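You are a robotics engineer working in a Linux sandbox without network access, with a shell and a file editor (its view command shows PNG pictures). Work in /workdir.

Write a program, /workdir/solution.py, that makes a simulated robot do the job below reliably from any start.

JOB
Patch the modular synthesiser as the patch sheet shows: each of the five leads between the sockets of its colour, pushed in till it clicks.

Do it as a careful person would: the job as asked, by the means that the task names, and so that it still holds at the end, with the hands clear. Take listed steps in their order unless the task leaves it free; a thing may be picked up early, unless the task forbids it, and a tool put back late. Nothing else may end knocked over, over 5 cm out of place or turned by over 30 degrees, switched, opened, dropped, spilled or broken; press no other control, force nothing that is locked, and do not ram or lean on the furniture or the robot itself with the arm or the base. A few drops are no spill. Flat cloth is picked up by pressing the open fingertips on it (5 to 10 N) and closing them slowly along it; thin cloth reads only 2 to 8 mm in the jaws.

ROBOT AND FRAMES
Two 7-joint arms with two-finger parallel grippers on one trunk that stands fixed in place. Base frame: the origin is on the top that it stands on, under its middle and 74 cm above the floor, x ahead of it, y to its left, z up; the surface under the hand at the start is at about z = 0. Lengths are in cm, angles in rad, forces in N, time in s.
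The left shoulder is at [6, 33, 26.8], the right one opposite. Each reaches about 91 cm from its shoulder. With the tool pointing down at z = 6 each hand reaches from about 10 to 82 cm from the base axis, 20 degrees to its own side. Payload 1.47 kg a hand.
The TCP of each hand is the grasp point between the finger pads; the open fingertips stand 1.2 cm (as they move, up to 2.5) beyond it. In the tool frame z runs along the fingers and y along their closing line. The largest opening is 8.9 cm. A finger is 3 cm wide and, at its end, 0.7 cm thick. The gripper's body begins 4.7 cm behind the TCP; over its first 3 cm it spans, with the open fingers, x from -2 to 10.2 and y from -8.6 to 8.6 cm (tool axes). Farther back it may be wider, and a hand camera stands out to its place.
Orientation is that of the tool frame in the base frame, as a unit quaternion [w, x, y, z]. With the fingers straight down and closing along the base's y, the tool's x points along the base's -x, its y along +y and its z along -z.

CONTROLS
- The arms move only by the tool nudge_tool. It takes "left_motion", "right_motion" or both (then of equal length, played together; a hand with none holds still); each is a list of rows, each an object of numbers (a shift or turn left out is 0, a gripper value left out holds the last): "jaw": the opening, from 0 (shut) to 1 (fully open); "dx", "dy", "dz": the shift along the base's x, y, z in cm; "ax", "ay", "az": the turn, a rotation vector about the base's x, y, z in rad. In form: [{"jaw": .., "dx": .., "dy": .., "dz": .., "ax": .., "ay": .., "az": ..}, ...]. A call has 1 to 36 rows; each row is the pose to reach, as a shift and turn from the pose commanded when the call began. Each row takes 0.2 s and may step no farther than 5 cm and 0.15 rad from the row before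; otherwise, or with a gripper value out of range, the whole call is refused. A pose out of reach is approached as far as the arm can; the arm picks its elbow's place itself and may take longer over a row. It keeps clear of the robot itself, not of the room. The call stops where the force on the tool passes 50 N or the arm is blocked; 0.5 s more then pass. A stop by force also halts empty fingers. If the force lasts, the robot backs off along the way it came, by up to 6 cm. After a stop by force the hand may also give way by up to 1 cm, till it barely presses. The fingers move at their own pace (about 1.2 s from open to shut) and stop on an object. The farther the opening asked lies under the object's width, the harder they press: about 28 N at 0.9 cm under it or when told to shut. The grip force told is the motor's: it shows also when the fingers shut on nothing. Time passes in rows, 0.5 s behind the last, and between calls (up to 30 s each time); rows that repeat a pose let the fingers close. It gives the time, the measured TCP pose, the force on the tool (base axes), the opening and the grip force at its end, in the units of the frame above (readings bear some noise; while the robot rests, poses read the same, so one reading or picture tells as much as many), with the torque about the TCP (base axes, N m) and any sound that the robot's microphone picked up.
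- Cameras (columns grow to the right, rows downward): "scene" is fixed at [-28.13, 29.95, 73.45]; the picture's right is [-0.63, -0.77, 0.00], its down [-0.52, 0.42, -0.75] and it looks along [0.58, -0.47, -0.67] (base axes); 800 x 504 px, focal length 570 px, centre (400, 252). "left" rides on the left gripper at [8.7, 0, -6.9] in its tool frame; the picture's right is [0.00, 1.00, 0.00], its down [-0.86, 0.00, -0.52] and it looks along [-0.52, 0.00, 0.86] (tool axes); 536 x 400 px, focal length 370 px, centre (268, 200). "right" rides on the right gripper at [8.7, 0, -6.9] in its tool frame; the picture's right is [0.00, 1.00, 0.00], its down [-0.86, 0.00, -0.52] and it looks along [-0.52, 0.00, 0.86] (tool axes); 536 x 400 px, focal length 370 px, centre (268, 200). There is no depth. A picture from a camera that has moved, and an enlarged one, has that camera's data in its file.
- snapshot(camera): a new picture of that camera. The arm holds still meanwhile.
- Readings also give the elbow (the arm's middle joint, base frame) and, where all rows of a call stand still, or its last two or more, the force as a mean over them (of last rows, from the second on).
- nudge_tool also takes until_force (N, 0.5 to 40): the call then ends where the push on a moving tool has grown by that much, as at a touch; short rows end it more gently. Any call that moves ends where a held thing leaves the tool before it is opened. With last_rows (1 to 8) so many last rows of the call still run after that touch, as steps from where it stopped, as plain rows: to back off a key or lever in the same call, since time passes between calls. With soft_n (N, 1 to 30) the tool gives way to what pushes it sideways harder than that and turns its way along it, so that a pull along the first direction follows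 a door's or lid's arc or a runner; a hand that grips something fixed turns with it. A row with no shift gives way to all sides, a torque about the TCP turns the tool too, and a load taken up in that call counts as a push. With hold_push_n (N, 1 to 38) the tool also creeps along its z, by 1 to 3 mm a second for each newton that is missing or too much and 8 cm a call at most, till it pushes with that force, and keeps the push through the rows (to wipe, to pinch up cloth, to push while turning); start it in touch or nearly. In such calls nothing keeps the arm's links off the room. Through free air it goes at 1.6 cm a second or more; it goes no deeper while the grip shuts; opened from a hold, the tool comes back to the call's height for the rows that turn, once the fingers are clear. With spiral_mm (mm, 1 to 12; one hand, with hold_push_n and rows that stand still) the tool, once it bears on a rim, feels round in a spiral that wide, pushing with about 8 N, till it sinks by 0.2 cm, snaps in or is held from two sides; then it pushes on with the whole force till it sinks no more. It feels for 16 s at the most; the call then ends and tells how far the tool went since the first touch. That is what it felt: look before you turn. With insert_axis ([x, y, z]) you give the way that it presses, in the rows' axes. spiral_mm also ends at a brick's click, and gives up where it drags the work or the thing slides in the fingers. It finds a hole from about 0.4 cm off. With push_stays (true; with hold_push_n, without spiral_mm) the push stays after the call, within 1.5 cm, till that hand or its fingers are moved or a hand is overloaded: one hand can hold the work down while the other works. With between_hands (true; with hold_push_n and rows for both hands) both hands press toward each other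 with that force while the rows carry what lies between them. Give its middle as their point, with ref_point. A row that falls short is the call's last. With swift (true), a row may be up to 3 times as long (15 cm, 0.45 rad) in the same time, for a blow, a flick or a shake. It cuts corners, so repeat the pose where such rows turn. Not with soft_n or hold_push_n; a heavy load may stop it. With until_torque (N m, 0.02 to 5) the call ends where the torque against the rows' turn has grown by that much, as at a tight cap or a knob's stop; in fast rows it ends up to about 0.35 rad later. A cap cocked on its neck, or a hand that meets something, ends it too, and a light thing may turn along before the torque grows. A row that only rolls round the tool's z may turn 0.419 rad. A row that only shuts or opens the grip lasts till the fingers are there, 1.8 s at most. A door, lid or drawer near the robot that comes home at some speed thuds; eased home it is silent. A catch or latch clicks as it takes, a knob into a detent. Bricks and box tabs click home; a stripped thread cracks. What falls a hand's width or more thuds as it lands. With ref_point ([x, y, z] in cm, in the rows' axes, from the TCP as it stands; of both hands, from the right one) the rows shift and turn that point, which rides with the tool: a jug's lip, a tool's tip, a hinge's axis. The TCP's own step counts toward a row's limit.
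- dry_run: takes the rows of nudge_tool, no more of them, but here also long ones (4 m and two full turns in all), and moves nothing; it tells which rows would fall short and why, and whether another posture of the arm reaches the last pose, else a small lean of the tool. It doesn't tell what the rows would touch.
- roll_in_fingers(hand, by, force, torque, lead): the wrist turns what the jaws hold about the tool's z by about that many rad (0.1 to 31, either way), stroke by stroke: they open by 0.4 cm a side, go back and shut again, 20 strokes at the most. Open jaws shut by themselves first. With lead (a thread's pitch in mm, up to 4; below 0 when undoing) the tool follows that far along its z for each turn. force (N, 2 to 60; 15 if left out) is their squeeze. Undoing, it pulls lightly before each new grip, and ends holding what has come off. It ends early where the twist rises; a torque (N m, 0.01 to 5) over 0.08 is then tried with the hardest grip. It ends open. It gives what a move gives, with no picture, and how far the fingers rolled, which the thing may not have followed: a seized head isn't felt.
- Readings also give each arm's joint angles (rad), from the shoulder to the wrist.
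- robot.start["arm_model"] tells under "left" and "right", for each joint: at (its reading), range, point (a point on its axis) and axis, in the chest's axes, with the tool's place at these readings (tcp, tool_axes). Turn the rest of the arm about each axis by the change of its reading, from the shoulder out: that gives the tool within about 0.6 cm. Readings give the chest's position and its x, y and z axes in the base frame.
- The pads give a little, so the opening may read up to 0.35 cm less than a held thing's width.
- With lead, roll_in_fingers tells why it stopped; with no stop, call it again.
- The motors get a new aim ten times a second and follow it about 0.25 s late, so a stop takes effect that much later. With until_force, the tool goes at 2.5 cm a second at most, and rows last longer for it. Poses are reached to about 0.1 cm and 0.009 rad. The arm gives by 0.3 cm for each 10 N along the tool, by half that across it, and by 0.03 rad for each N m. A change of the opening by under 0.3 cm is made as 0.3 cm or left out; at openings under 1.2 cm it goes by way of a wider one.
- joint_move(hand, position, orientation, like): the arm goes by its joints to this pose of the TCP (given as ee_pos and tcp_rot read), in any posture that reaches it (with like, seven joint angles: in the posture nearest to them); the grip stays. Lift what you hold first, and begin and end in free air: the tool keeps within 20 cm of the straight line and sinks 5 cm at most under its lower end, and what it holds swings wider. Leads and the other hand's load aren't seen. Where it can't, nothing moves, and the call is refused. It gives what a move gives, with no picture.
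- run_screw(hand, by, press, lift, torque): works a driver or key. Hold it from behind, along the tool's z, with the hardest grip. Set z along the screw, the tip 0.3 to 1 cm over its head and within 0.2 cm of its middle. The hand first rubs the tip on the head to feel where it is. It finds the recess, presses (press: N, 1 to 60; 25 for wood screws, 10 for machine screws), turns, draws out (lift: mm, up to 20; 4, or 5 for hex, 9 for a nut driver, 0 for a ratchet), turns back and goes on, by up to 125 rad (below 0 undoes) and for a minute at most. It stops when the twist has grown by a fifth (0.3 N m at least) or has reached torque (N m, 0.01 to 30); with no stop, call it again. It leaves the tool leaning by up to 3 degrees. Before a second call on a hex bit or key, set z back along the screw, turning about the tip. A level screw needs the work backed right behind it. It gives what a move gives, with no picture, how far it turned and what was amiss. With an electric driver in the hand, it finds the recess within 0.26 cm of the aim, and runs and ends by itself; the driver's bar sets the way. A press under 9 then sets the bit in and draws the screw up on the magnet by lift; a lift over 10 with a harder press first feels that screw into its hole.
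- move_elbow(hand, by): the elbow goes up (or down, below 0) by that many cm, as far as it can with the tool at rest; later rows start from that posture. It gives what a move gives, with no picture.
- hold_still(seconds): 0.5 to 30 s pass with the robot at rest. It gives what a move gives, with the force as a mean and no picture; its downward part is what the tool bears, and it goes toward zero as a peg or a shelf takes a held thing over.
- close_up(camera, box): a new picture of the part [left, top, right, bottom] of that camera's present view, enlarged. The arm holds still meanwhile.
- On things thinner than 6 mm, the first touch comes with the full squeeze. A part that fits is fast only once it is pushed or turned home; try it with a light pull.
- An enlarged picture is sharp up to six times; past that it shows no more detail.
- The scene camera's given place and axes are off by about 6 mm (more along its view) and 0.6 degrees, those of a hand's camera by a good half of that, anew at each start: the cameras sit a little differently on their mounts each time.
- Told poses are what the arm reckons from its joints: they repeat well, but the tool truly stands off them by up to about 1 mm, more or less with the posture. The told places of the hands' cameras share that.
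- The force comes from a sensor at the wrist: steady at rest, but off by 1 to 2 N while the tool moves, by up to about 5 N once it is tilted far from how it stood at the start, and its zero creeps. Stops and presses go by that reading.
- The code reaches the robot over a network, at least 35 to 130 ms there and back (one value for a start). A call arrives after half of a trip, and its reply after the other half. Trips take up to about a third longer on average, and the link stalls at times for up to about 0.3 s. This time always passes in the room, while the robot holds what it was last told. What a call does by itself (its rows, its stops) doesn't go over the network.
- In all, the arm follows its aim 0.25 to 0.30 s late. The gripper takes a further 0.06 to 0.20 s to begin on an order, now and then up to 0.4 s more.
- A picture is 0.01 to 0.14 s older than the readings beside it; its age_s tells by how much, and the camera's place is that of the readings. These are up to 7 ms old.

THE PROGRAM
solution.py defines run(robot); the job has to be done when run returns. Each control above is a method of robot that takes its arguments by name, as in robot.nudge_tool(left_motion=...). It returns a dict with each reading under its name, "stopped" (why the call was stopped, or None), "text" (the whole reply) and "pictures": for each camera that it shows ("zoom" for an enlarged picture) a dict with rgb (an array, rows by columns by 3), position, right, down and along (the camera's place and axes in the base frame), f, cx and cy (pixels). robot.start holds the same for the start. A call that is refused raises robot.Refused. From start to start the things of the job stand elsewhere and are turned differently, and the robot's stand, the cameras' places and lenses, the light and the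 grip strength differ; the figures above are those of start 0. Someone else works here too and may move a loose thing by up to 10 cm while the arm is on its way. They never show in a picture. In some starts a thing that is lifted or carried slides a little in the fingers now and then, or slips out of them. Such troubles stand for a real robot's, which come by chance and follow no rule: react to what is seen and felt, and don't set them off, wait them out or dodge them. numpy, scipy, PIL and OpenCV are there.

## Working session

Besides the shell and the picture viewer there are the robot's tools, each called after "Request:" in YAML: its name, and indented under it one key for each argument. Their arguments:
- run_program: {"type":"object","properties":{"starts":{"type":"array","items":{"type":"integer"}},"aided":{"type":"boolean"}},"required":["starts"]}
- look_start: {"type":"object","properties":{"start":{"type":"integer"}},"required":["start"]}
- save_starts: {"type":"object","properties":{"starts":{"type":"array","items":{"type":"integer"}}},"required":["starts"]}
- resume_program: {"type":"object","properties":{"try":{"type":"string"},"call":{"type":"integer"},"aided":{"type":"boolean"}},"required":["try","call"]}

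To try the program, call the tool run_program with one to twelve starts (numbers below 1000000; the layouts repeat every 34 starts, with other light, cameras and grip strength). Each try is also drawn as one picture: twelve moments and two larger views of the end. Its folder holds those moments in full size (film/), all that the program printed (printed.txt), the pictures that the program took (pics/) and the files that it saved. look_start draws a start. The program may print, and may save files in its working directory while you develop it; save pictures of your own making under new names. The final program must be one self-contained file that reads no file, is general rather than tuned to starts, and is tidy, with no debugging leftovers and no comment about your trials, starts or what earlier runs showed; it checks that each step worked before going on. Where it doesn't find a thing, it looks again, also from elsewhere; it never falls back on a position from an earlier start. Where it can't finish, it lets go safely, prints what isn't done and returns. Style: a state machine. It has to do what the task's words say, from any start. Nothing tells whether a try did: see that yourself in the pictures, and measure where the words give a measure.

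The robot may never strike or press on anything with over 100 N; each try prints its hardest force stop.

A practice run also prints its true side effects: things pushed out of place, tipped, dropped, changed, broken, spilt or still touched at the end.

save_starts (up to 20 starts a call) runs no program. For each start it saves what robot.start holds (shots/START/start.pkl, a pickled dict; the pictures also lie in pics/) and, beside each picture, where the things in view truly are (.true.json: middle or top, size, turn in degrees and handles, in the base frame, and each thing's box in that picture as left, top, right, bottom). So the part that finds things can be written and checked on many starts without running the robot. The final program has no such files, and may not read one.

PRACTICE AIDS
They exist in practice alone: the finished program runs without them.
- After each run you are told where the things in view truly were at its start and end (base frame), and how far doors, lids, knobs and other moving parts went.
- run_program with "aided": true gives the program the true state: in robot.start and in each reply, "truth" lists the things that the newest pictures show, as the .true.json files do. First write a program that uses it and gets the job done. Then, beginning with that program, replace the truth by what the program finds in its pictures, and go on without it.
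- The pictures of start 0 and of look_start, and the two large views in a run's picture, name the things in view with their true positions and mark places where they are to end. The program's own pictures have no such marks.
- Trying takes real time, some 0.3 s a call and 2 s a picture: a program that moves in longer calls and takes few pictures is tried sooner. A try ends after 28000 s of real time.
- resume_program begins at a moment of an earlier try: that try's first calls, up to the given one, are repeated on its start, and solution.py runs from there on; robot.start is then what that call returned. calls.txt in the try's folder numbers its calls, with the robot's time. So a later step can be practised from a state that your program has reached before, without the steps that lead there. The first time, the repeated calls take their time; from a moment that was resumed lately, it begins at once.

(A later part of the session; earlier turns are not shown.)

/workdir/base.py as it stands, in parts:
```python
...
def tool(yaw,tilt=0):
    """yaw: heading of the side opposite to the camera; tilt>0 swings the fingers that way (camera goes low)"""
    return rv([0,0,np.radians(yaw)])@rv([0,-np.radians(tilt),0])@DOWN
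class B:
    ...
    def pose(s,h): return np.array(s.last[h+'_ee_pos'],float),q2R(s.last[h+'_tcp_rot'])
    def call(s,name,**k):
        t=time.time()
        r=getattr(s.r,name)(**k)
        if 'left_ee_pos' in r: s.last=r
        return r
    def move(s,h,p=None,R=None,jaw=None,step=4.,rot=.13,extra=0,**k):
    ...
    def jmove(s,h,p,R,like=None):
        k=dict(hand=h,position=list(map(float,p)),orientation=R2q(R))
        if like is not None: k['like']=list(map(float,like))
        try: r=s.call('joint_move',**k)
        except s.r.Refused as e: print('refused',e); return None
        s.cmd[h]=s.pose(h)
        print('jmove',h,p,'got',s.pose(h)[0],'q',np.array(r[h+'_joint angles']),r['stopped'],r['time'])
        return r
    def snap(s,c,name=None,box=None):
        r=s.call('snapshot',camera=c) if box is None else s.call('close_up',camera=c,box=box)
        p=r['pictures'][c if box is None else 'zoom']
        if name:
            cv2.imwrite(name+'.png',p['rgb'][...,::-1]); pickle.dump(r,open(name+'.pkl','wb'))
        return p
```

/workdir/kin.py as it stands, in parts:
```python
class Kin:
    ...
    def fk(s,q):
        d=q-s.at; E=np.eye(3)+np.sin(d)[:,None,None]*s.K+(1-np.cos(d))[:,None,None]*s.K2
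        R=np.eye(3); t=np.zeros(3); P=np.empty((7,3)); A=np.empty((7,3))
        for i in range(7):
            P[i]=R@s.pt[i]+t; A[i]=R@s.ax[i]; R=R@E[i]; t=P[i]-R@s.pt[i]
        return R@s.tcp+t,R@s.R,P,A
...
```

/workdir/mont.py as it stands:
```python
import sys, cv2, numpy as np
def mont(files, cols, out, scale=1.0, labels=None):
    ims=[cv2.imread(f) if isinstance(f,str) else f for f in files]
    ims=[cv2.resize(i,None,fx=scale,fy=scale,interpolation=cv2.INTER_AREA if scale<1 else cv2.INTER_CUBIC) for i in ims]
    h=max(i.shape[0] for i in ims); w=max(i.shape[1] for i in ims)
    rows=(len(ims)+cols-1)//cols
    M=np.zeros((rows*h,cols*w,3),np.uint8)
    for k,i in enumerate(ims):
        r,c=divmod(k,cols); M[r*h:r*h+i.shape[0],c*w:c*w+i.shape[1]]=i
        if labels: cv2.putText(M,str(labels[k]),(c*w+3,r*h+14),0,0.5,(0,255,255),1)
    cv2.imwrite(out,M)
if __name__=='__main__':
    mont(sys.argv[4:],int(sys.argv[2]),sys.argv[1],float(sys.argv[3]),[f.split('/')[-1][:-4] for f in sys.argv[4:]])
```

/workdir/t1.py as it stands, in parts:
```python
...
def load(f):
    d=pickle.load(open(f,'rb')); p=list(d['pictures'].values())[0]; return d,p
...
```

View /workdir/tmp/m.png

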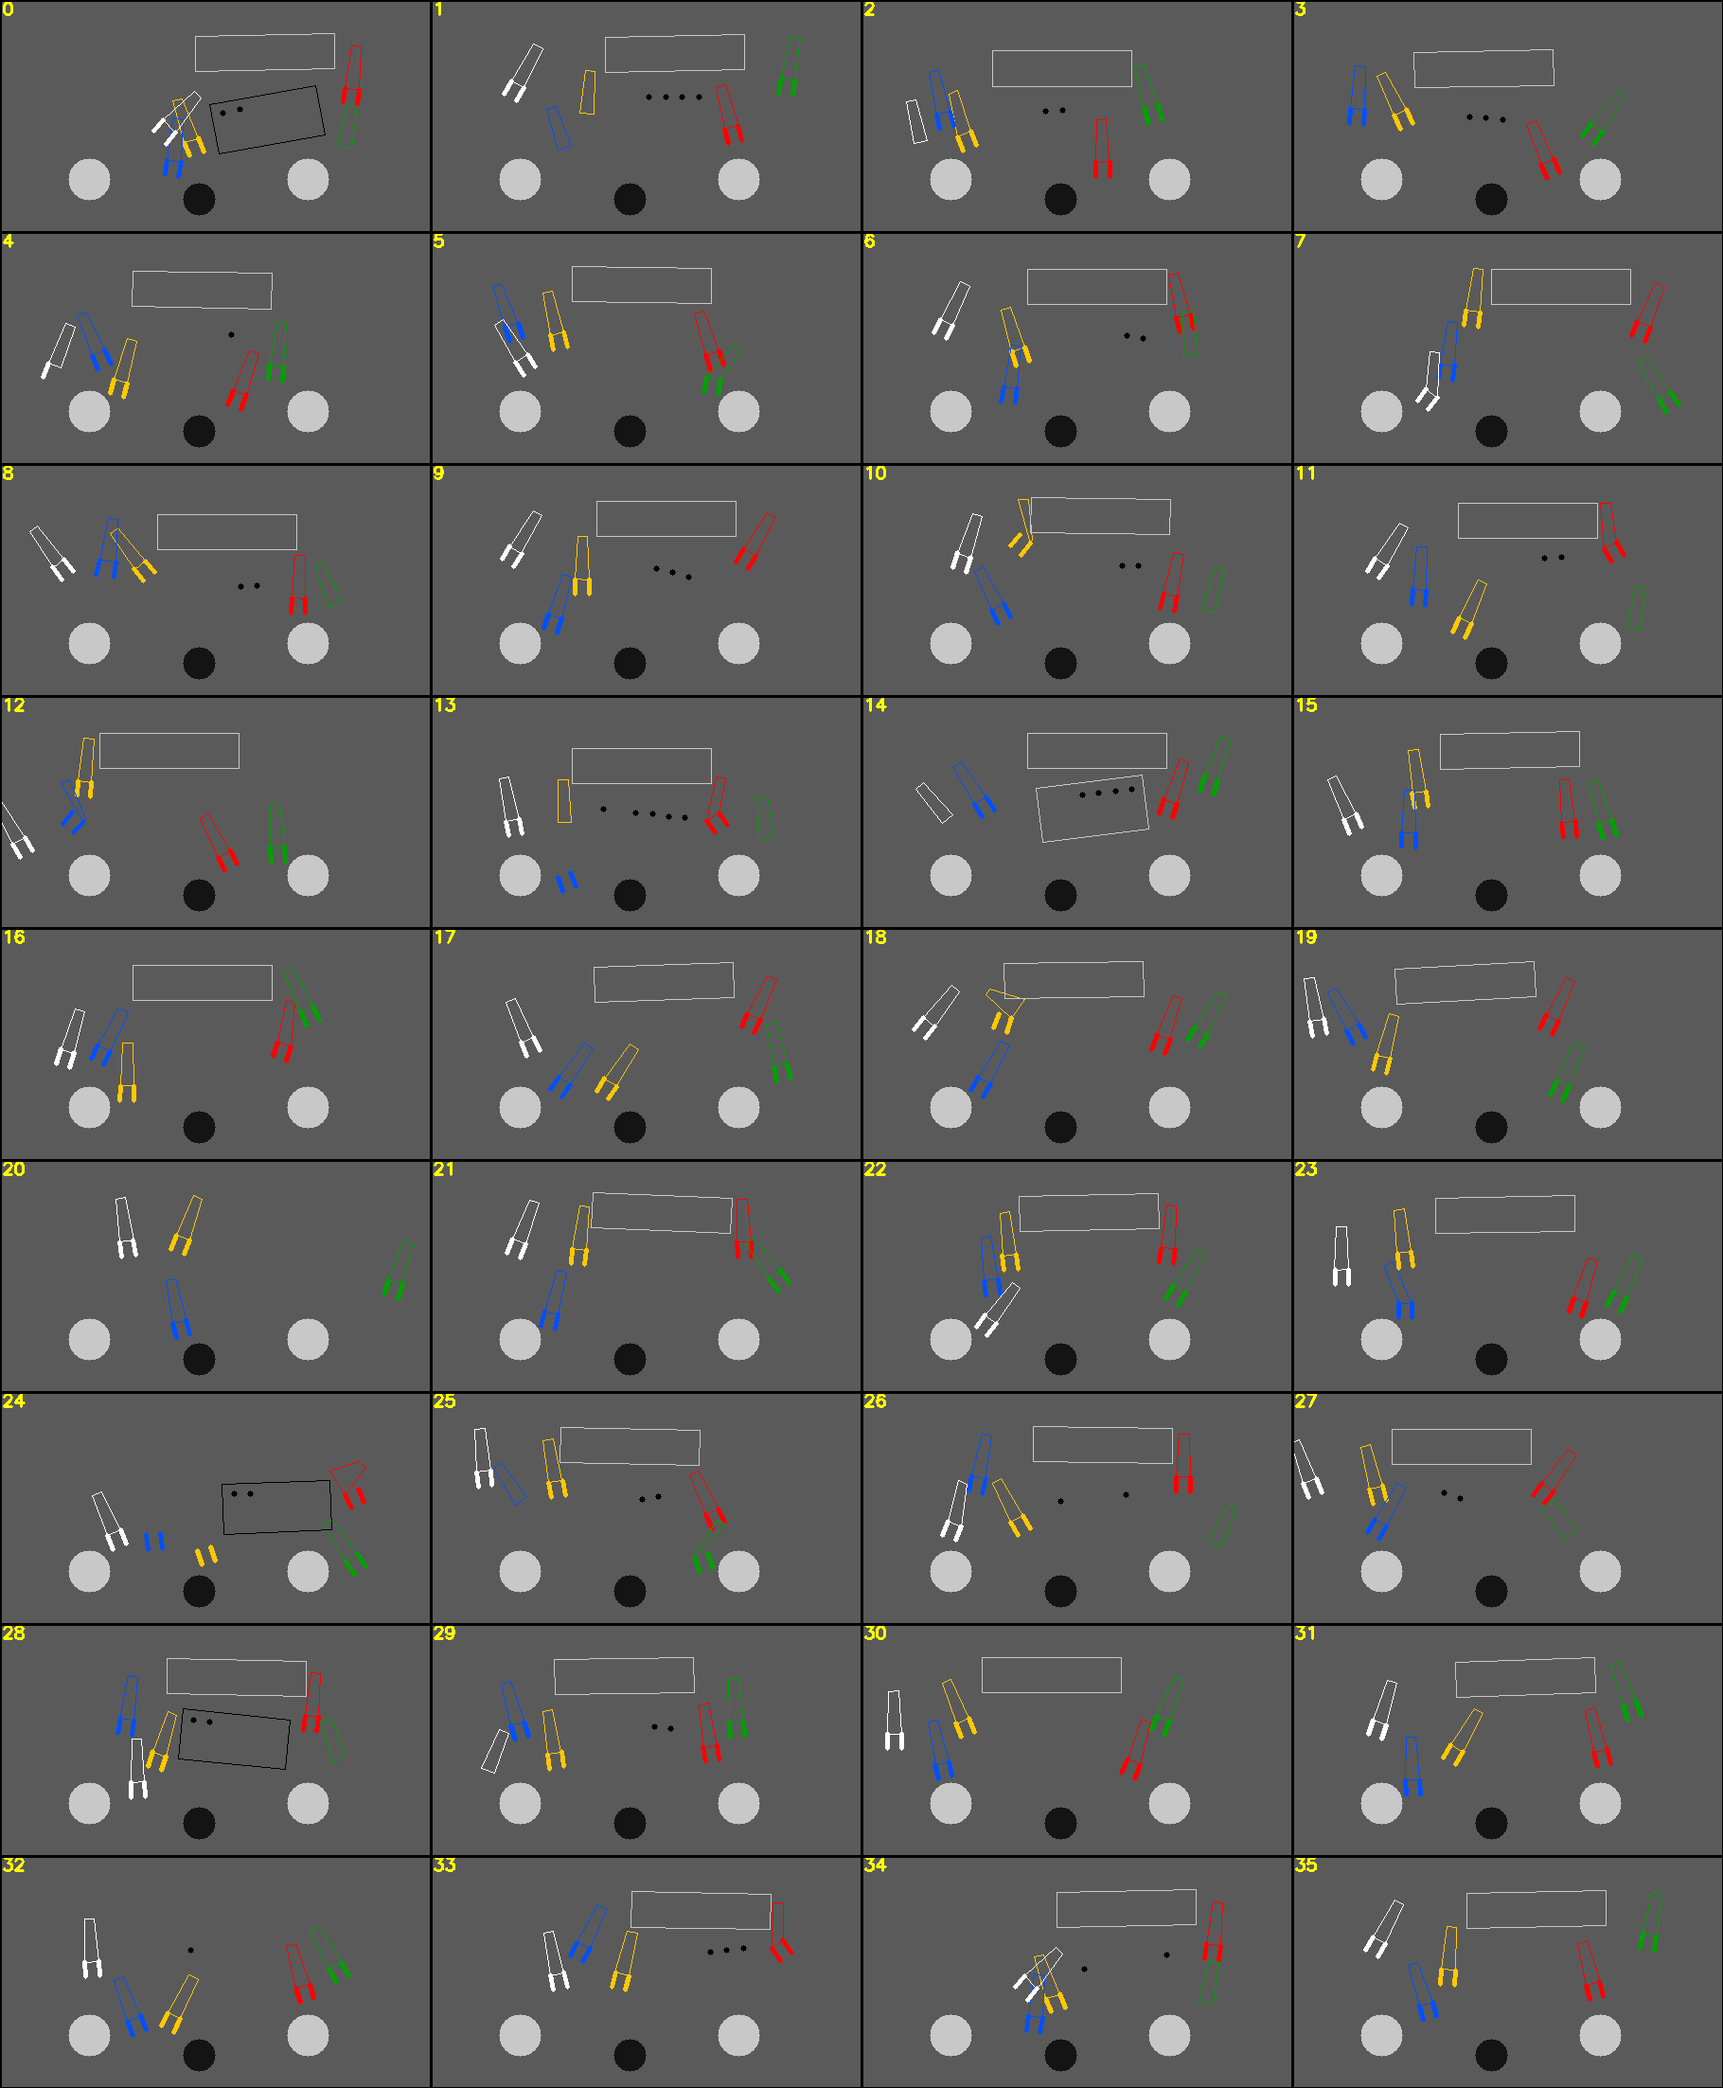

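```bash
cd /workdir && cat > e8.py <<'EOF'
import io,contextlib
def run(robot):
    out=[]
    with contextlib.redirect_stdout(io.StringIO()): go(robot,out)
    print('\n'.join(out))
def go(robot,out):
    b=B(robot); h='left'
    def rep(r,h,name=None):
        s=''
        if name:
            b.snap('scene',name); rr=b.call('snapshot',camera='scene')
            s=str([(t['name'][:9],t.get('corners',t['centre'])) for t in rr['truth'] if t['name'][:3]=='red' or 'knob' in t['name']])
        out.append(f'{b.pose(h)[0]} F {r[h+"_wrist_force"]} w {r[h+"_grip_width"]} {r["stopped"] and r["stopped"][:50]} {[l for l in r["text"].split(chr(10)) if "heard" in l]}'+s)
    for k in('left','right'): b.move(k,b.cmd[k][0]+[-8,0,6])
    a=np.radians(4); u=np.array([np.cos(a),np.sin(a),0]); v=np.array([-u[1],u[0],0])
    R=tool(4,10); c=np.array([22.3,1.5,4.8])+u*7.6+v*10
    p=c-R@[1.5,0,2.55]
    b.jmove(h,p+[-4,0,18],R); b.move(h,p+[0,0,1],jaw=0,extra=3)
    for i in range(14):
        r=b.move(h,p+[0,0,.2-.15*i],extra=2); rep(r,h,'a%d'%i if i in(0,13) else None)
        if r[h+'_wrist_force'][2]>40: break
    b.snap('scene','z',[330,200,560,350])
    h='right'
    b.jmove(h,[12,-14,20],tool(1))
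    b.move(h,[9.2,-14.9,8],tool(1),jaw=.3); b.move(h,[9.2,-14.9,2.7]); r=b.move(h,jaw=0,extra=4); rep(r,h)
    for i,p in enumerate(([6,-14.9,3],[3,-14.9,3],[0,-14.9,3],[-3,-14.9,3],[-6,-14.9,3],[-6,-14.9,13],[0,-14.9,23],[0,-14.9,33])):
        rep(b.move(h,p,until_force=5,step=1),h,'p%d'%i)
    h='left'
    rep(b.move(h,b.cmd[h][0]+[0,0,3],step=.3),h,'e')
EOF
cat base.py e8.py > solution.py
```

```text
(no output)
```

Request:
run_program:
  starts: [2]
  aided: true

```text
start 2: the program ran to its end; ended at 54 s after 54 calls; force stops 3, the hardest at 75 N; side effects: mini red b is still touched; picture: runs/011_start2/film.png
truly, at the start (base frame, cm): red mini lead middle [18.2, -12.5, 0.3]; red mini plug middle [8.9, -10.7, 0.6], turned -88.0 degrees; red mini plug middle [9.0, -14.9, 0.6], turned -89.0 degrees; yellow mini lead middle [26.3, 30.7, 0.3]; yellow mini plug middle [16.7, 30.1, 0.6], turned -68.0 degrees; yellow mini plug middle [18.3, 26.2, 0.6], turned -68.0 degrees; green mini lead middle [34.4, -25.5, 0.3]; green mini plug middle [25.0, -26.0, 0.6], turned -74.0 degrees; green mini plug middle [26.1, -30.1, 0.6], turned -74.0 degrees; blue mini lead middle [32.8, 36.9, 0.3]; blue mini plug middle [23.3, 36.9, 0.6], turned -77.0 degrees; blue mini plug middle [24.2, 32.8, 0.6], turned -77.0 degrees; white mini lead middle [23.9, 43.7, 0.3]; patch sheet middle [39.3, -0.5, 14.7], turned -90.0 degrees; envelope knob middle [26.8, -0.7, 5.5], turned to 70.0 degrees (shut 0.0, open 300.0); oscillator knob middle [26.5, 4.3, 5.5], turned to 150.0 degrees (shut 0.0, open 300.0)
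truly, at the end (base frame, cm): red mini lead middle [8.5, -12.2, 5.2]; red mini plug middle [8.1, -6.8, 0.7], turned -113.0 degrees; red mini plug middle [-3.0, -14.9, 14.5], turned -89.0 degrees; yellow mini lead middle [26.3, 30.7, 0.3]; yellow mini plug middle [16.7, 30.1, 0.6], turned -68.0 degrees; yellow mini plug middle [18.3, 26.2, 0.6], turned -68.0 degrees; green mini lead middle [34.4, -25.5, 0.3]; green mini plug middle [25.0, -26.0, 0.6], turned -74.0 degrees; green mini plug middle [26.1, -30.1, 0.6], turned -74.0 degrees; blue mini lead middle [32.8, 36.9, 0.3]; blue mini plug middle [23.3, 36.9, 0.6], turned -77.0 degrees; blue mini plug middle [24.2, 32.8, 0.6], turned -77.0 degrees; white mini lead middle [23.9, 43.7, 0.3]; clock knob middle [25.8, 14.3, 5.5], turned to 110.0 degrees (shut 0.0, open 300.0); sequencer knob middle [25.6, 9.3, 5.5], turned to 190.0 degrees (shut 0.0, open 300.0); oscillator knob middle [25.4, 4.3, 5.5], turned to 150.0 degrees (shut 0.0, open 300.0)
truly, parts that move: envelope knob turns from 0 (shut) to 300 (open) degrees: 70 at the start, 70 to 70 on the way, 70 at the end; oscillator knob turns from 0 (shut) to 300 (open) degrees: 150 at the start, 150 to 150 on the way, 150 at the end; sequencer knob turns from 0 (shut) to 300 (open) degrees: 190 at the start, 190 to 190 on the way, 190 at the end; clock knob turns from 0 (shut) to 300 (open) degrees: 110 at the start, 110 to 110 on the way, 110 at the end
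0.9]), ('sequencer', [26.2, 9.3, 5.5]), ('clock kno', [25.9, 14.3, 5.5]), ('oscillato', [26.5, 4.3, 5.5])]
[  0.02 -14.88   3.01] F [0.3, -0.1, 0.2] w 1.15 None [][('red mini ', [[2.0, -14.8, 0.9], [16.7, -17.6, 0.2], [18.2, -11.8, 0.2], [2.0, -14.8, 0.9]]), ('red mini ', [8.9, -10.7, 0.6]), ('red mini ', [-0.2, -14.9, 0.9]), ('sequencer', [26.2, 9.3, 5.5]), ('clock kno', [25.9, 14.3, 5.5]), ('oscillato', [26.5, 4.3, 5.5])]
[ -2.94 -14.87   2.97] F [0.1, 0.0, 0.1] w 1.15 None [][('red mini ', [[-1.0, -14.8, 0.8], [-1.0, -14.8, 0.8], [16.1, -15.6, 0.2], [17.6, -10.9, 0.2]]), ('red mini ', [8.9, -10.7, 0.6]), ('red mini ', [-3.2, -14.9, 0.9]), ('sequencer', [26.2, 9.3, 5.5]), ('clock kno', [25.9, 14.3, 5.5]), ('oscillato', [26.5, 4.3, 5.5])]
[ -5.9  -14.84   2.93] F [3.3, 0.5, 0.0] w 1.15 None [][('red mini ', [[-3.8, -14.8, 0.9], [-3.8, -14.8, 0.9], [18.1, -11.9, 0.2], [18.0, -11.3, 0.2]]), ('red mini ', [9.6, -9.0, 0.6]), ('red mini ', [-6.1, -14.8, 0.9]), ('sequencer', [26.2, 9.3, 5.5]), ('clock kno', [25.9, 14.3, 5.5]), ('oscillato', [26.5, 4.3, 5.5])]
[ -5.7  -14.89   7.31] F [4.6, 0.4, -1.7] w 1.15 stopped in row 6 (right hand): the force on the to [][('red mini ', [[-3.6, -14.8, 5.1], [-3.6, -14.8, 5.1], [18.0, -11.9, 0.2], [17.9, -11.3, 0.2]]), ('red mini ', [9.8, -8.7, 0.6]), ('red mini ', [-5.9, -14.9, 5.2]), ('sequencer', [26.2, 9.3, 5.5]), ('clock kno', [25.9, 14.3, 5.5]), ('oscillato', [26.5, 4.3, 5.5])]
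[ -2.85 -14.95  15.44] F [3.0, 0.4, -3.4] w 1.15 stopped in row 10 (right hand): the force on the t [][('red mini ', [[-0.8, -14.9, 13.1], [-0.8, -14.9, 13.1], [16.1, -11.2, 0.2], [15.5, -10.1, 0.2]]), ('red mini ', [8.3, -7.3, 0.6]), ('red mini ', [-3.1, -14.9, 13.3]), ('clock kno', [25.8, 14.3, 5.5]), ('sequencer', [25.7, 9.3, 5.5]), ('oscillato', [25.7, 4.3, 5.5])]
[ -2.63 -14.85  16.6 ] F [2.9, 0.2, -3.5] w 1.15 stopped in row 3 (right hand): the force on the to [][('red mini ', [[-0.6, -14.8, 14.2], [-0.6, -14.8, 14.2], [15.5, -11.0, 0.2], [14.2, -9.3, 0.2]]), ('red mini ', [8.1, -6.8, 0.7]), ('red mini ', [-2.9, -14.9, 14.5]), ('clock kno', [25.8, 14.3, 5.5]), ('sequencer', [25.6, 9.3, 5.5]), ('oscillato', [25.4, 4.3, 5.5])]
[30.32 12.01 10.22] F [0.3, 0.2, -0.3] w 0.0 None [][('red mini ', [[-0.6, -14.8, 14.2], [-0.6, -14.8, 14.2], [15.5, -11.0, 0.2], [14.2, -9.3, 0.2]]), ('red mini ', [8.1, -6.8, 0.7]), ('red mini ', [-3.0, -14.9, 14.5]), ('clock kno', [25.8, 14.3, 5.5]), ('sequencer', [25.6, 9.3, 5.5]), ('oscillato', [25.4, 4.3, 5.5])]
```

```bash
cd /workdir && cut -c1-200 runs/011_start2/printed.txt | head -8; python3 mont.py tmp/m.png 2 1 runs/011_start2/a0.png runs/011_start2/z.png
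```

```text
[30.21 12.08  7.77] F [-0.1, 0.4, 0.0] w 0.0 None [][('red mini ', [[11.1, -10.6, 0.6], [11.2, -14.8, 0.6], [24.1, -13.9, 0.2], [24.0, -10.9, 0.2]]), ('red mini ', [8.9, -10.7, 0.6]), ('red mini ', [9
[30.21 12.06  7.69] F [0.1, 0.3, 0.0] w 0.0 None []
[30.24 12.03  7.57] F [-0.1, 0.2, 0.2] w 0.0 None []
[30.23 12.04  7.37] F [0.1, 0.1, -0.1] w 0.0 None []
[30.25 12.06  7.28] F [0.1, 0.0, 1.0] w 0.0 None []
[30.25 12.06  7.27] F [-1.1, 2.0, 5.6] w 0.0 None []
[30.26 12.05  7.27] F [-2.0, 3.0, 8.4] w 0.0 None []
[30.26 12.05  7.27] F [-3.4, 5.1, 13.8] w 0.0 None []
```

View /workdir/tmp/m.png

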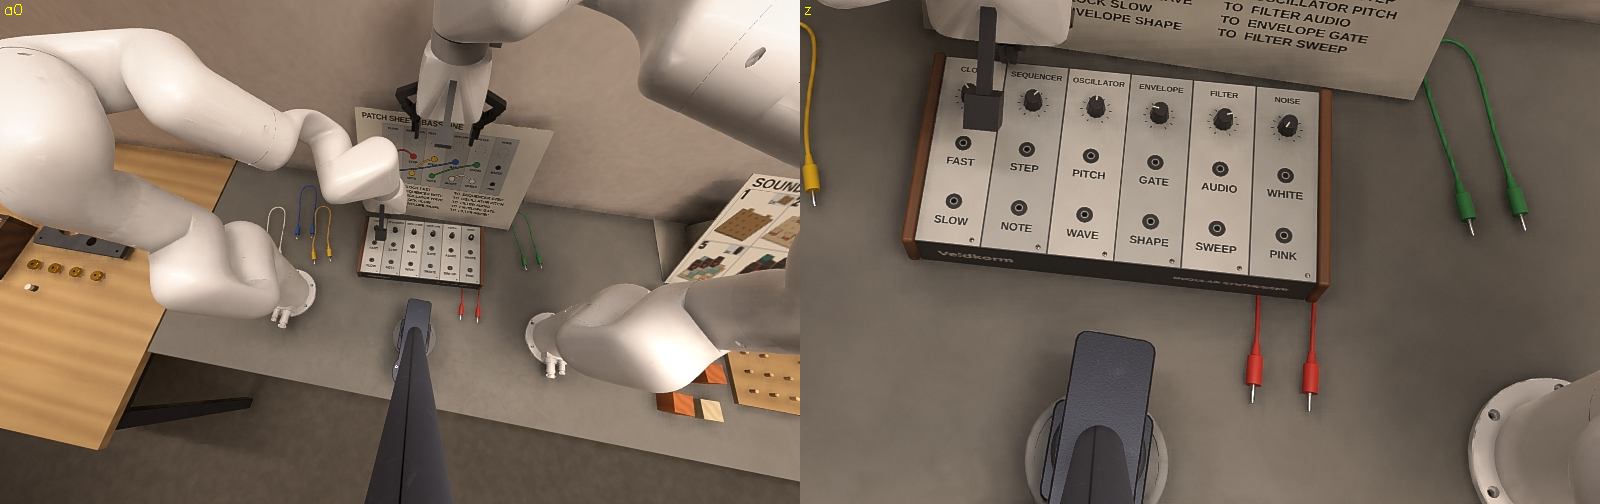

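```bash
cd /workdir && cut -c1-130 runs/011_start2/printed.txt | sed -n 8,17p; sed -n 14p runs/011_start2/printed.txt | cut -c200-500; grep -n -i "stop" runs/011_start2/calls.txt | cut -c1-400; ls runs/011_start2
```

```text
[30.26 12.05  7.27] F [-3.4, 5.1, 13.8] w 0.0 None []
[30.28 12.05  7.25] F [-7.2, 10.0, 31.5] w 0.0 None []
[30.28 12.    7.26] F [-0.3, 0.1, 1.3] w 0.0 stopped in row 2 (left hand): the force on the too []
[30.29 12.01  7.24] F [-4.3, 8.3, 25.4] w 0.0 None []
[30.34 11.99  7.33] F [0.9, -1.0, 1.1] w 0.0 stopped in row 2 (left hand): the force on the too []
[30.37 11.99  7.23] F [-6.6, 13.3, 36.9] w 0.0 None []
[30.38 11.98  7.22] F [3.3, -0.7, 5.6] w 0.0 stopped in row 2 (left hand): the force on the too [][('red mini ', [[11.1, -10.6, 0.
[  9.25 -14.89   2.68] F [-0.1, -0.3, 0.4] w 1.15 None []
[  6.03 -14.89   3.04] F [-0.1, -0.2, -0.1] w 1.15 None [][('red mini ', [[8.0, -14.9, 0.9], [21.8, -16.2, 0.2], [22.3, -13.3, 0.2
[  3.04 -14.9    3.  ] F [-0.1, -0.1, 0.1] w 1.15 None [][('red mini ', [[5.0, -14.9, 0.9], [19.6, -17.2, 0.2], [19.3, -12.3, 0.2]
ed mini ', [8.9, -10.7, 0.6]), ('red mini ', [9.0, -14.9, 0.6]), ('oscillato', [26.5, 4.3, 5.5]), ('envelope ', [26.8, -0.7, 5.5])]
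a0.pkl
a0.png
a13.pkl
a13.png
calls.txt
e.pkl
e.png
film
film.png
p0.pkl
p0.png
p1.pkl
p1.png
p2.pkl
p2.png
p3.pkl
p3.png
p4.pkl
p4.png
p5.pkl
p5.png
p6.pkl
p6.png
p7.pkl
p7.png
pics
printed.txt
solution.py
z.pkl
z.png
```

```bash
cd /workdir
cat > e9.py <<'EOF'
import io,contextlib
def run(robot):
    out=[]
    with contextlib.redirect_stdout(io.StringIO()): go(robot,out)
    print('\n'.join(out))
def go(robot,out):
    b=B(robot); h='left'
    def rep(r,h,name=None):
        s=''
        if name:
            b.snap('scene',name); rr=b.call('snapshot',camera='scene')
            s=str([(t['name'][:5],t.get('corners',t['centre'])) for t in rr['truth'] if t['name'][:3]=='red' or 'osc' in t['name']])
        out.append(f'{b.pose(h)[0]} F {r[h+"_wrist_force"]} w {r[h+"_grip_width"]} {r["stopped"] and r["stopped"][:40]} {[l for l in r["text"].split(chr(10)) if "heard" in l]}'+s)
    for k in('left','right'): b.move(k,b.cmd[k][0]+[-8,0,6])
    h='right'
    b.jmove(h,[26,-42,20],tool(90)); b.move(h,jaw=.13)
    for t in (0,10,20,30,-10,-20,-30,-45):
        b.move(h,[26,-42,4],tool(90,t)); b.move(h,[26,-42,3.1]); r=b.move(h,[26,-42,1.8],step=.05,until_force=2); out.append(f'tilt {t} z {b.pose(h)[0][2]} F {r[h+"_wrist_force"]}')
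        b.move(h,[26,-42,4])
    b.move(h,[26,-42,20],tool(90,0))
    a=np.radians(4); u=np.array([np.cos(a),np.sin(a),0]); v=np.array([-u[1],u[0],0]); c=np.array([22.3,1.5,0])
    b.jmove('left',c+v*19+[0,0,20],tool(-86,10)); b.move('right',c-v*19+[0,0,20],tool(94,10))
    for h,s in(('left',1),('right',-1)):
        b.move(h,c+s*v*19+[0,0,4.2],jaw=.6); r=b.move(h,c+s*v*16+[0,0,4.2],step=.15,until_force=2.5); rep(r,h)
    mid=(b.pose('left')[0]-b.pose('right')[0])/2
    def both(rows,name):
        r=b.call('nudge_tool',left_motion=rows,right_motion=rows,hold_push_n=15,between_hands=True,ref_point=list(map(float,mid))); rep(r,'left'); rep(r,'right',name); return r
    d=-v*4
    rows=[{}]*6+[dict(dz=.4*i) for i in(1,2,3)]+[dict(dz=1.2,dx=d[0]*i/5,dy=d[1]*i/5) for i in range(1,6)]
    r=both(rows,'c0'); out.append(r['text'][-500:])
    r=both([dict(dz=-.3*i) for i in(1,2,3,4)],'c1')
    for h,s in(('left',1),('right',-1)):
        b.cmd[h]=b.pose(h); b.move(h,b.cmd[h][0]+s*v*2)
    for h in('left','right'): b.move(h,b.cmd[h][0]+[0,0,15])
    h='right'
    b.move(h,[12,-14,20],tool(1))
    b.move(h,[9.2,-14.9,8],tool(1),jaw=.3); b.move(h,[9.2,-14.9,2.7]); r=b.move(h,jaw=0,extra=4); rep(r,h)
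    for i,p in enumerate(([5,-14.9,8],[5,-14.9,20],[8,-14.9,33])):
        rep(b.move(h,p,until_force=3.5,step=1),h,'p%d'%i)
EOF
cat base.py e9.py > solution.py
```

```text
(no output)
```

Request:
run_program:
  starts: [2]
  aided: true

```text
start 2: the program ran to its end; ended at 90 s after 66 calls; force stops 2, the hardest at 50 N; side effects: none; picture: runs/012_start2/film.png
truly, at the start (base frame, cm): red mini lead middle [18.2, -12.5, 0.3]; red mini plug middle [8.9, -10.7, 0.6], turned -88.0 degrees; red mini plug middle [9.0, -14.9, 0.6], turned -89.0 degrees; yellow mini lead middle [26.3, 30.7, 0.3]; yellow mini plug middle [16.7, 30.1, 0.6], turned -68.0 degrees; yellow mini plug middle [18.3, 26.2, 0.6], turned -68.0 degrees; green mini lead middle [34.4, -25.5, 0.3]; green mini plug middle [25.0, -26.0, 0.6], turned -74.0 degrees; green mini plug middle [26.1, -30.1, 0.6], turned -74.0 degrees; blue mini lead middle [32.8, 36.9, 0.3]; blue mini plug middle [23.3, 36.9, 0.6], turned -77.0 degrees; blue mini plug middle [24.2, 32.8, 0.6], turned -77.0 degrees; white mini lead middle [23.9, 43.7, 0.3]; patch sheet middle [39.3, -0.5, 14.7], turned -90.0 degrees; envelope knob middle [26.8, -0.7, 5.5], turned to 70.0 degrees (shut 0.0, open 300.0); oscillator knob middle [26.5, 4.3, 5.5], turned to 150.0 degrees (shut 0.0, open 300.0)
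truly, at the end (base frame, cm): red mini lead middle [18.2, -13.0, 0.3]; red mini plug middle [8.9, -10.7, 0.6], turned -90.0 degrees; red mini plug middle [9.1, -14.9, 0.6], turned -95.0 degrees; yellow mini lead middle [26.3, 30.7, 0.3]; yellow mini plug middle [16.7, 30.1, 0.6], turned -68.0 degrees; yellow mini plug middle [18.3, 26.2, 0.6], turned -68.0 degrees; green mini lead middle [34.4, -25.5, 0.3]; green mini plug middle [25.0, -26.0, 0.6], turned -74.0 degrees; green mini plug middle [26.1, -30.1, 0.6], turned -74.0 degrees; blue mini lead middle [32.8, 36.9, 0.3]; blue mini plug middle [23.3, 36.9, 0.6], turned -77.0 degrees; blue mini plug middle [24.2, 32.8, 0.6], turned -77.0 degrees; white mini lead middle [23.9, 43.7, 0.3]; clock knob middle [25.9, 11.4, 5.5], turned to 110.0 degrees (shut 0.0, open 300.0); sequencer knob middle [26.3, 6.4, 5.5], turned to 190.0 degrees (shut 0.0, open 300.0); oscillator knob middle [26.6, 1.5, 5.5], turned to 150.0 degrees (shut 0.0, open 300.0)
truly, parts that move: envelope knob turns from 0 (shut) to 300 (open) degrees: 70 at the start, 70 to 70 on the way, 70 at the end; oscillator knob turns from 0 (shut) to 300 (open) degrees: 150 at the start, 150 to 150 on the way, 150 at the end; noise knob turns from 0 (shut) to 300 (open) degrees: 0 at the start, 0 to 0 on the way, 0 at the end; filter knob turns from 0 (shut) to 300 (open) degrees: 220 at the start, 220 to 220 on the way, 220 at the end; clock knob turns from 0 (shut) to 300 (open) degrees: 110 at the start, 110 to 110 on the way, 110 at the end; sequencer knob turns from 0 (shut) to 300 (open) degrees: 190 at the start, 190 to 190 on the way, 190 at the end
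tilt 0 z 2.54 F [-0.4, -0.4, 0.7]
tilt 10 z 2.75 F [0.0, -0.1, 0.8]
tilt 20 z 2.89 F [0.0, -0.2, 1.0]
tilt 30 z 2.95 F [-0.3, -0.5, 1.3]
tilt -10 z 2.76 F [0.2, 0.2, 0.3]
tilt -20 z 2.88 F [-0.1, 0.3, 0.4]
tilt -30 z 2.94 F [-0.1, 0.0, 0.3]
tilt -45 z 2.83 F [0.2, -0.2, 0.2]
[21.07 19.51  5.89] F [-0.2, 0.8, 0.3] w 5.27 stopped in row 11 (left hand): the force []
[ 23.45 -16.3    4.19] F [0.6, -1.4, 0.2] w 5.33 stopped in row 10 (right hand): the forc []
[21.13 16.62  6.9 ] F [0.1, 0.5, -0.4] w 5.27 stopped in row 14 (left hand): the force []
[ 23.65 -19.53   5.47] F [-0.2, -0.4, 0.2] w 5.27 stopped in row 14 (left hand): the force [][('red m', [[11.1, -10.7, 0.6], [11.3, -15.0, 0.6], [24.1, -14.4, 0.2], [24.0, -11.4, 0.2]]), ('red m', [8.9, -10.7, 0.6]), ('red m', [9.1, -14.9, 0.6])]
.648]
right_elbow: [-6.1, -36.9, 53.7]
left joints allow a turn about the tool's z of: [6.283, -0.349]
right joints allow a turn about the tool's z of: [0.0, -4.712]
chest position: [0.01, 0.01, 26.79]
chest axes: [[1.0, -0.0001, 0.0], [0.0001, 1.0, 0.0], [0.0, 0.0, 1.0]]
head pan, tilt: [0.18, 1.166]
stops so far: 1, the hardest at 50 N
stopped in row 14 (left hand): the force on the tool passed its limit at 50 N (the readings are from after the stop); the commanded pose is now the measured one
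[21.31 16.55  6.36] F [-0.1, 1.3, -0.9] w 5.27 stopped in row 4 (left hand): the force  []
[ 23.78 -19.13   4.83] F [-0.1, -1.4, 0.7] w 5.27 stopped in row 4 (left hand): the force  [][('red m', [[11.1, -10.7, 0.6], [11.3, -15.0, 0.6], [24.1, -14.4, 0.2], [24.0, -11.4, 0.2]]), ('red m', [8.9, -10.7, 0.6]), ('red m', [9.1, -14.9, 0.6])]
[ 16.38 -15.96  19.9 ] F [0.3, -0.3, 0.2] w 0.0 None []
[ 16.38 -15.96  19.9 ] F [0.3, -0.5, 0.2] w 0.0 None [][('red m', [[11.1, -10.7, 0.6], [11.3, -15.0, 0.6], [24.1, -14.4, 0.2], [24.0, -11.4, 0.2]]), ('red m', [8.9, -10.7, 0.6]), ('red m', [9.1, -14.9, 0.6]), ('oscil', [26.6, 1.5, 5.5])]
[ 16.38 -15.96  19.9 ] F [0.2, -0.3, 0.1] w 0.0 None [][('red m', [[11.1, -10.7, 0.6], [11.3, -15.0, 0.6], [24.1, -14.4, 0.2], [24.0, -11.4, 0.2]]), ('red m', [8.9, -10.7, 0.6]), ('red m', [9.1, -14.9, 0.6]), ('oscil', [26.6, 1.5, 5.5])]
[ 16.38 -15.96  19.9 ] F [0.2, -0.5, 0.1] w 0.0 None [][('red m', [[11.1, -10.7, 0.6], [11.3, -15.0, 0.6], [24.1, -14.4, 0.2], [24.0, -11.4, 0.2]]), ('red m', [8.9, -10.7, 0.6]), ('red m', [9.1, -14.9, 0.6]), ('oscil', [26.6, 1.5, 5.5])]
```

```bash
cd /workdir
cat > t4.py <<'EOF'
import pickle,numpy as np,cv2
from scipy.spatial.transform import Rotation as Rot
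exec(open('base.py').read()); exec(open('kin.py').read())
d=pickle.load(open('shots/0/start.pkl','rb'))
print(d.keys())
for h in('left','right'):
    m=d['arm_model'][h]; k=Kin(m,np.array(d['chest position']))
    print(np.array(m['range']))
    p,R,P,A=k.fk(np.zeros(7)); print(p,R,P,A,sep='\n')
print(d['text'][-900:])
EOF
python3 t4.py; python3 mont.py tmp/m.png 2 1 shots/3/pics/000_scene.png shots/7/pics/000_scene.png shots/12/pics/000_scene.png shots/24/pics/000_scene.png
```

```text
dict_keys(['stopped', 'text', 'time', 'left_ee_pos', 'left_tcp_rot', 'left_wrist_force', 'left_moment', 'left_grip_width', 'left_grip_force', 'left_joint angles', 'left_elbow', 'right_ee_pos', 'right_tcp_rot', 'right_wrist_force', 'right_moment', 'right_grip_width', 'right_grip_force', 'right_joint angles', 'right_elbow', 'chest position', 'chest axes', 'pictures', 'arm_model'])
[[-3.05  3.05]
 [-2.02  2.06]
 [-3.05  3.05]
 [-0.05  3.16]
 [-3.05  3.05]
 [-1.66  3.11]
 [-3.05  3.05]]
[ -4.12  33.   115.03]
[[-1.  0.  0.]
 [-0. -1. -0.]
 [ 0. -0.  1.]]
[[  5.99  33.    26.8 ]
 [  5.99  33.    26.8 ]
 [  5.98  33.    56.1 ]
 [ 11.24  33.    56.1 ]
 [  3.49  33.    90.36]
 [  3.49  33.    90.36]
 [ -4.11  33.   100.05]]
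[[ 0.  0. -1.]
 [ 0.  1.  0.]
 [ 0.  0. -1.]
 [ 0.  1.  0.]
 [-0.  0. -1.]
 [ 0.  1.  0.]
 [-0.  0. -1.]]
[[-3.05  3.05]
 [-2.02  2.06]
 [-3.05  3.05]
 [-0.05  3.16]
 [-3.05  3.05]
 [-1.66  3.11]
 [-3.05  3.05]]
[ -4.11 -33.   115.03]
[[-1. -0.  0.]
 [ 0. -1.  0.]
 [ 0.  0.  1.]]
[[  5.99 -33.    26.8 ]
 [  5.99 -33.    26.8 ]
 [  5.99 -33.    56.1 ]
 [ 11.24 -33.    56.1 ]
 [  3.49 -33.    90.35]
 [  3.49 -33.    90.35]
 [ -4.11 -33.   100.05]]
[[ 0.  0.  1.]
 [ 0.  1.  0.]
 [ 0. -0.  1.]
 [ 0.  1. -0.]
 [ 0.  0.  1.]
 [ 0.  1. -0.]
 [ 0.  0.  1.]]
time: 0.0
left_ee_pos: [39.18, -0.34, 28.01]
left_tcp_rot: [0.0, -0.001, 1.0, 0.0]
left_wrist_force: [0.0, 0.0, 0.0]
left_moment: [0.0, 0.0, 0.0]
left_grip_width: 8.89
left_grip_force: 0.0
left_joint angles: [0.672, -0.026, 0.115, 1.92, 0.003, 1.246, -2.354]
left_elbow: [9.1, 29.79, 56.19]
right_ee_pos: [34.42, -40.82, 35.4]
right_tcp_rot: [0.0, 0.0, 1.0, 0.0]
right_wrist_force: [0.0, 0.0, 0.0]
right_moment: [0.0, 0.0, 0.0]
right_grip_width: 8.89
right_grip_force: 0.0
right_joint angles: [-0.906, -0.7, 0.415, 2.218, 0.264, 1.58, 2.564]
right_elbow: [-1.69, -19.73, 52.3]
chest position: [-0.01, -0.0, 26.8]
chest axes: [[1.0, 0.0004, 0.0], [-0.0004, 1.0, 0.0], [0.0, 0.0, 1.0]]
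```

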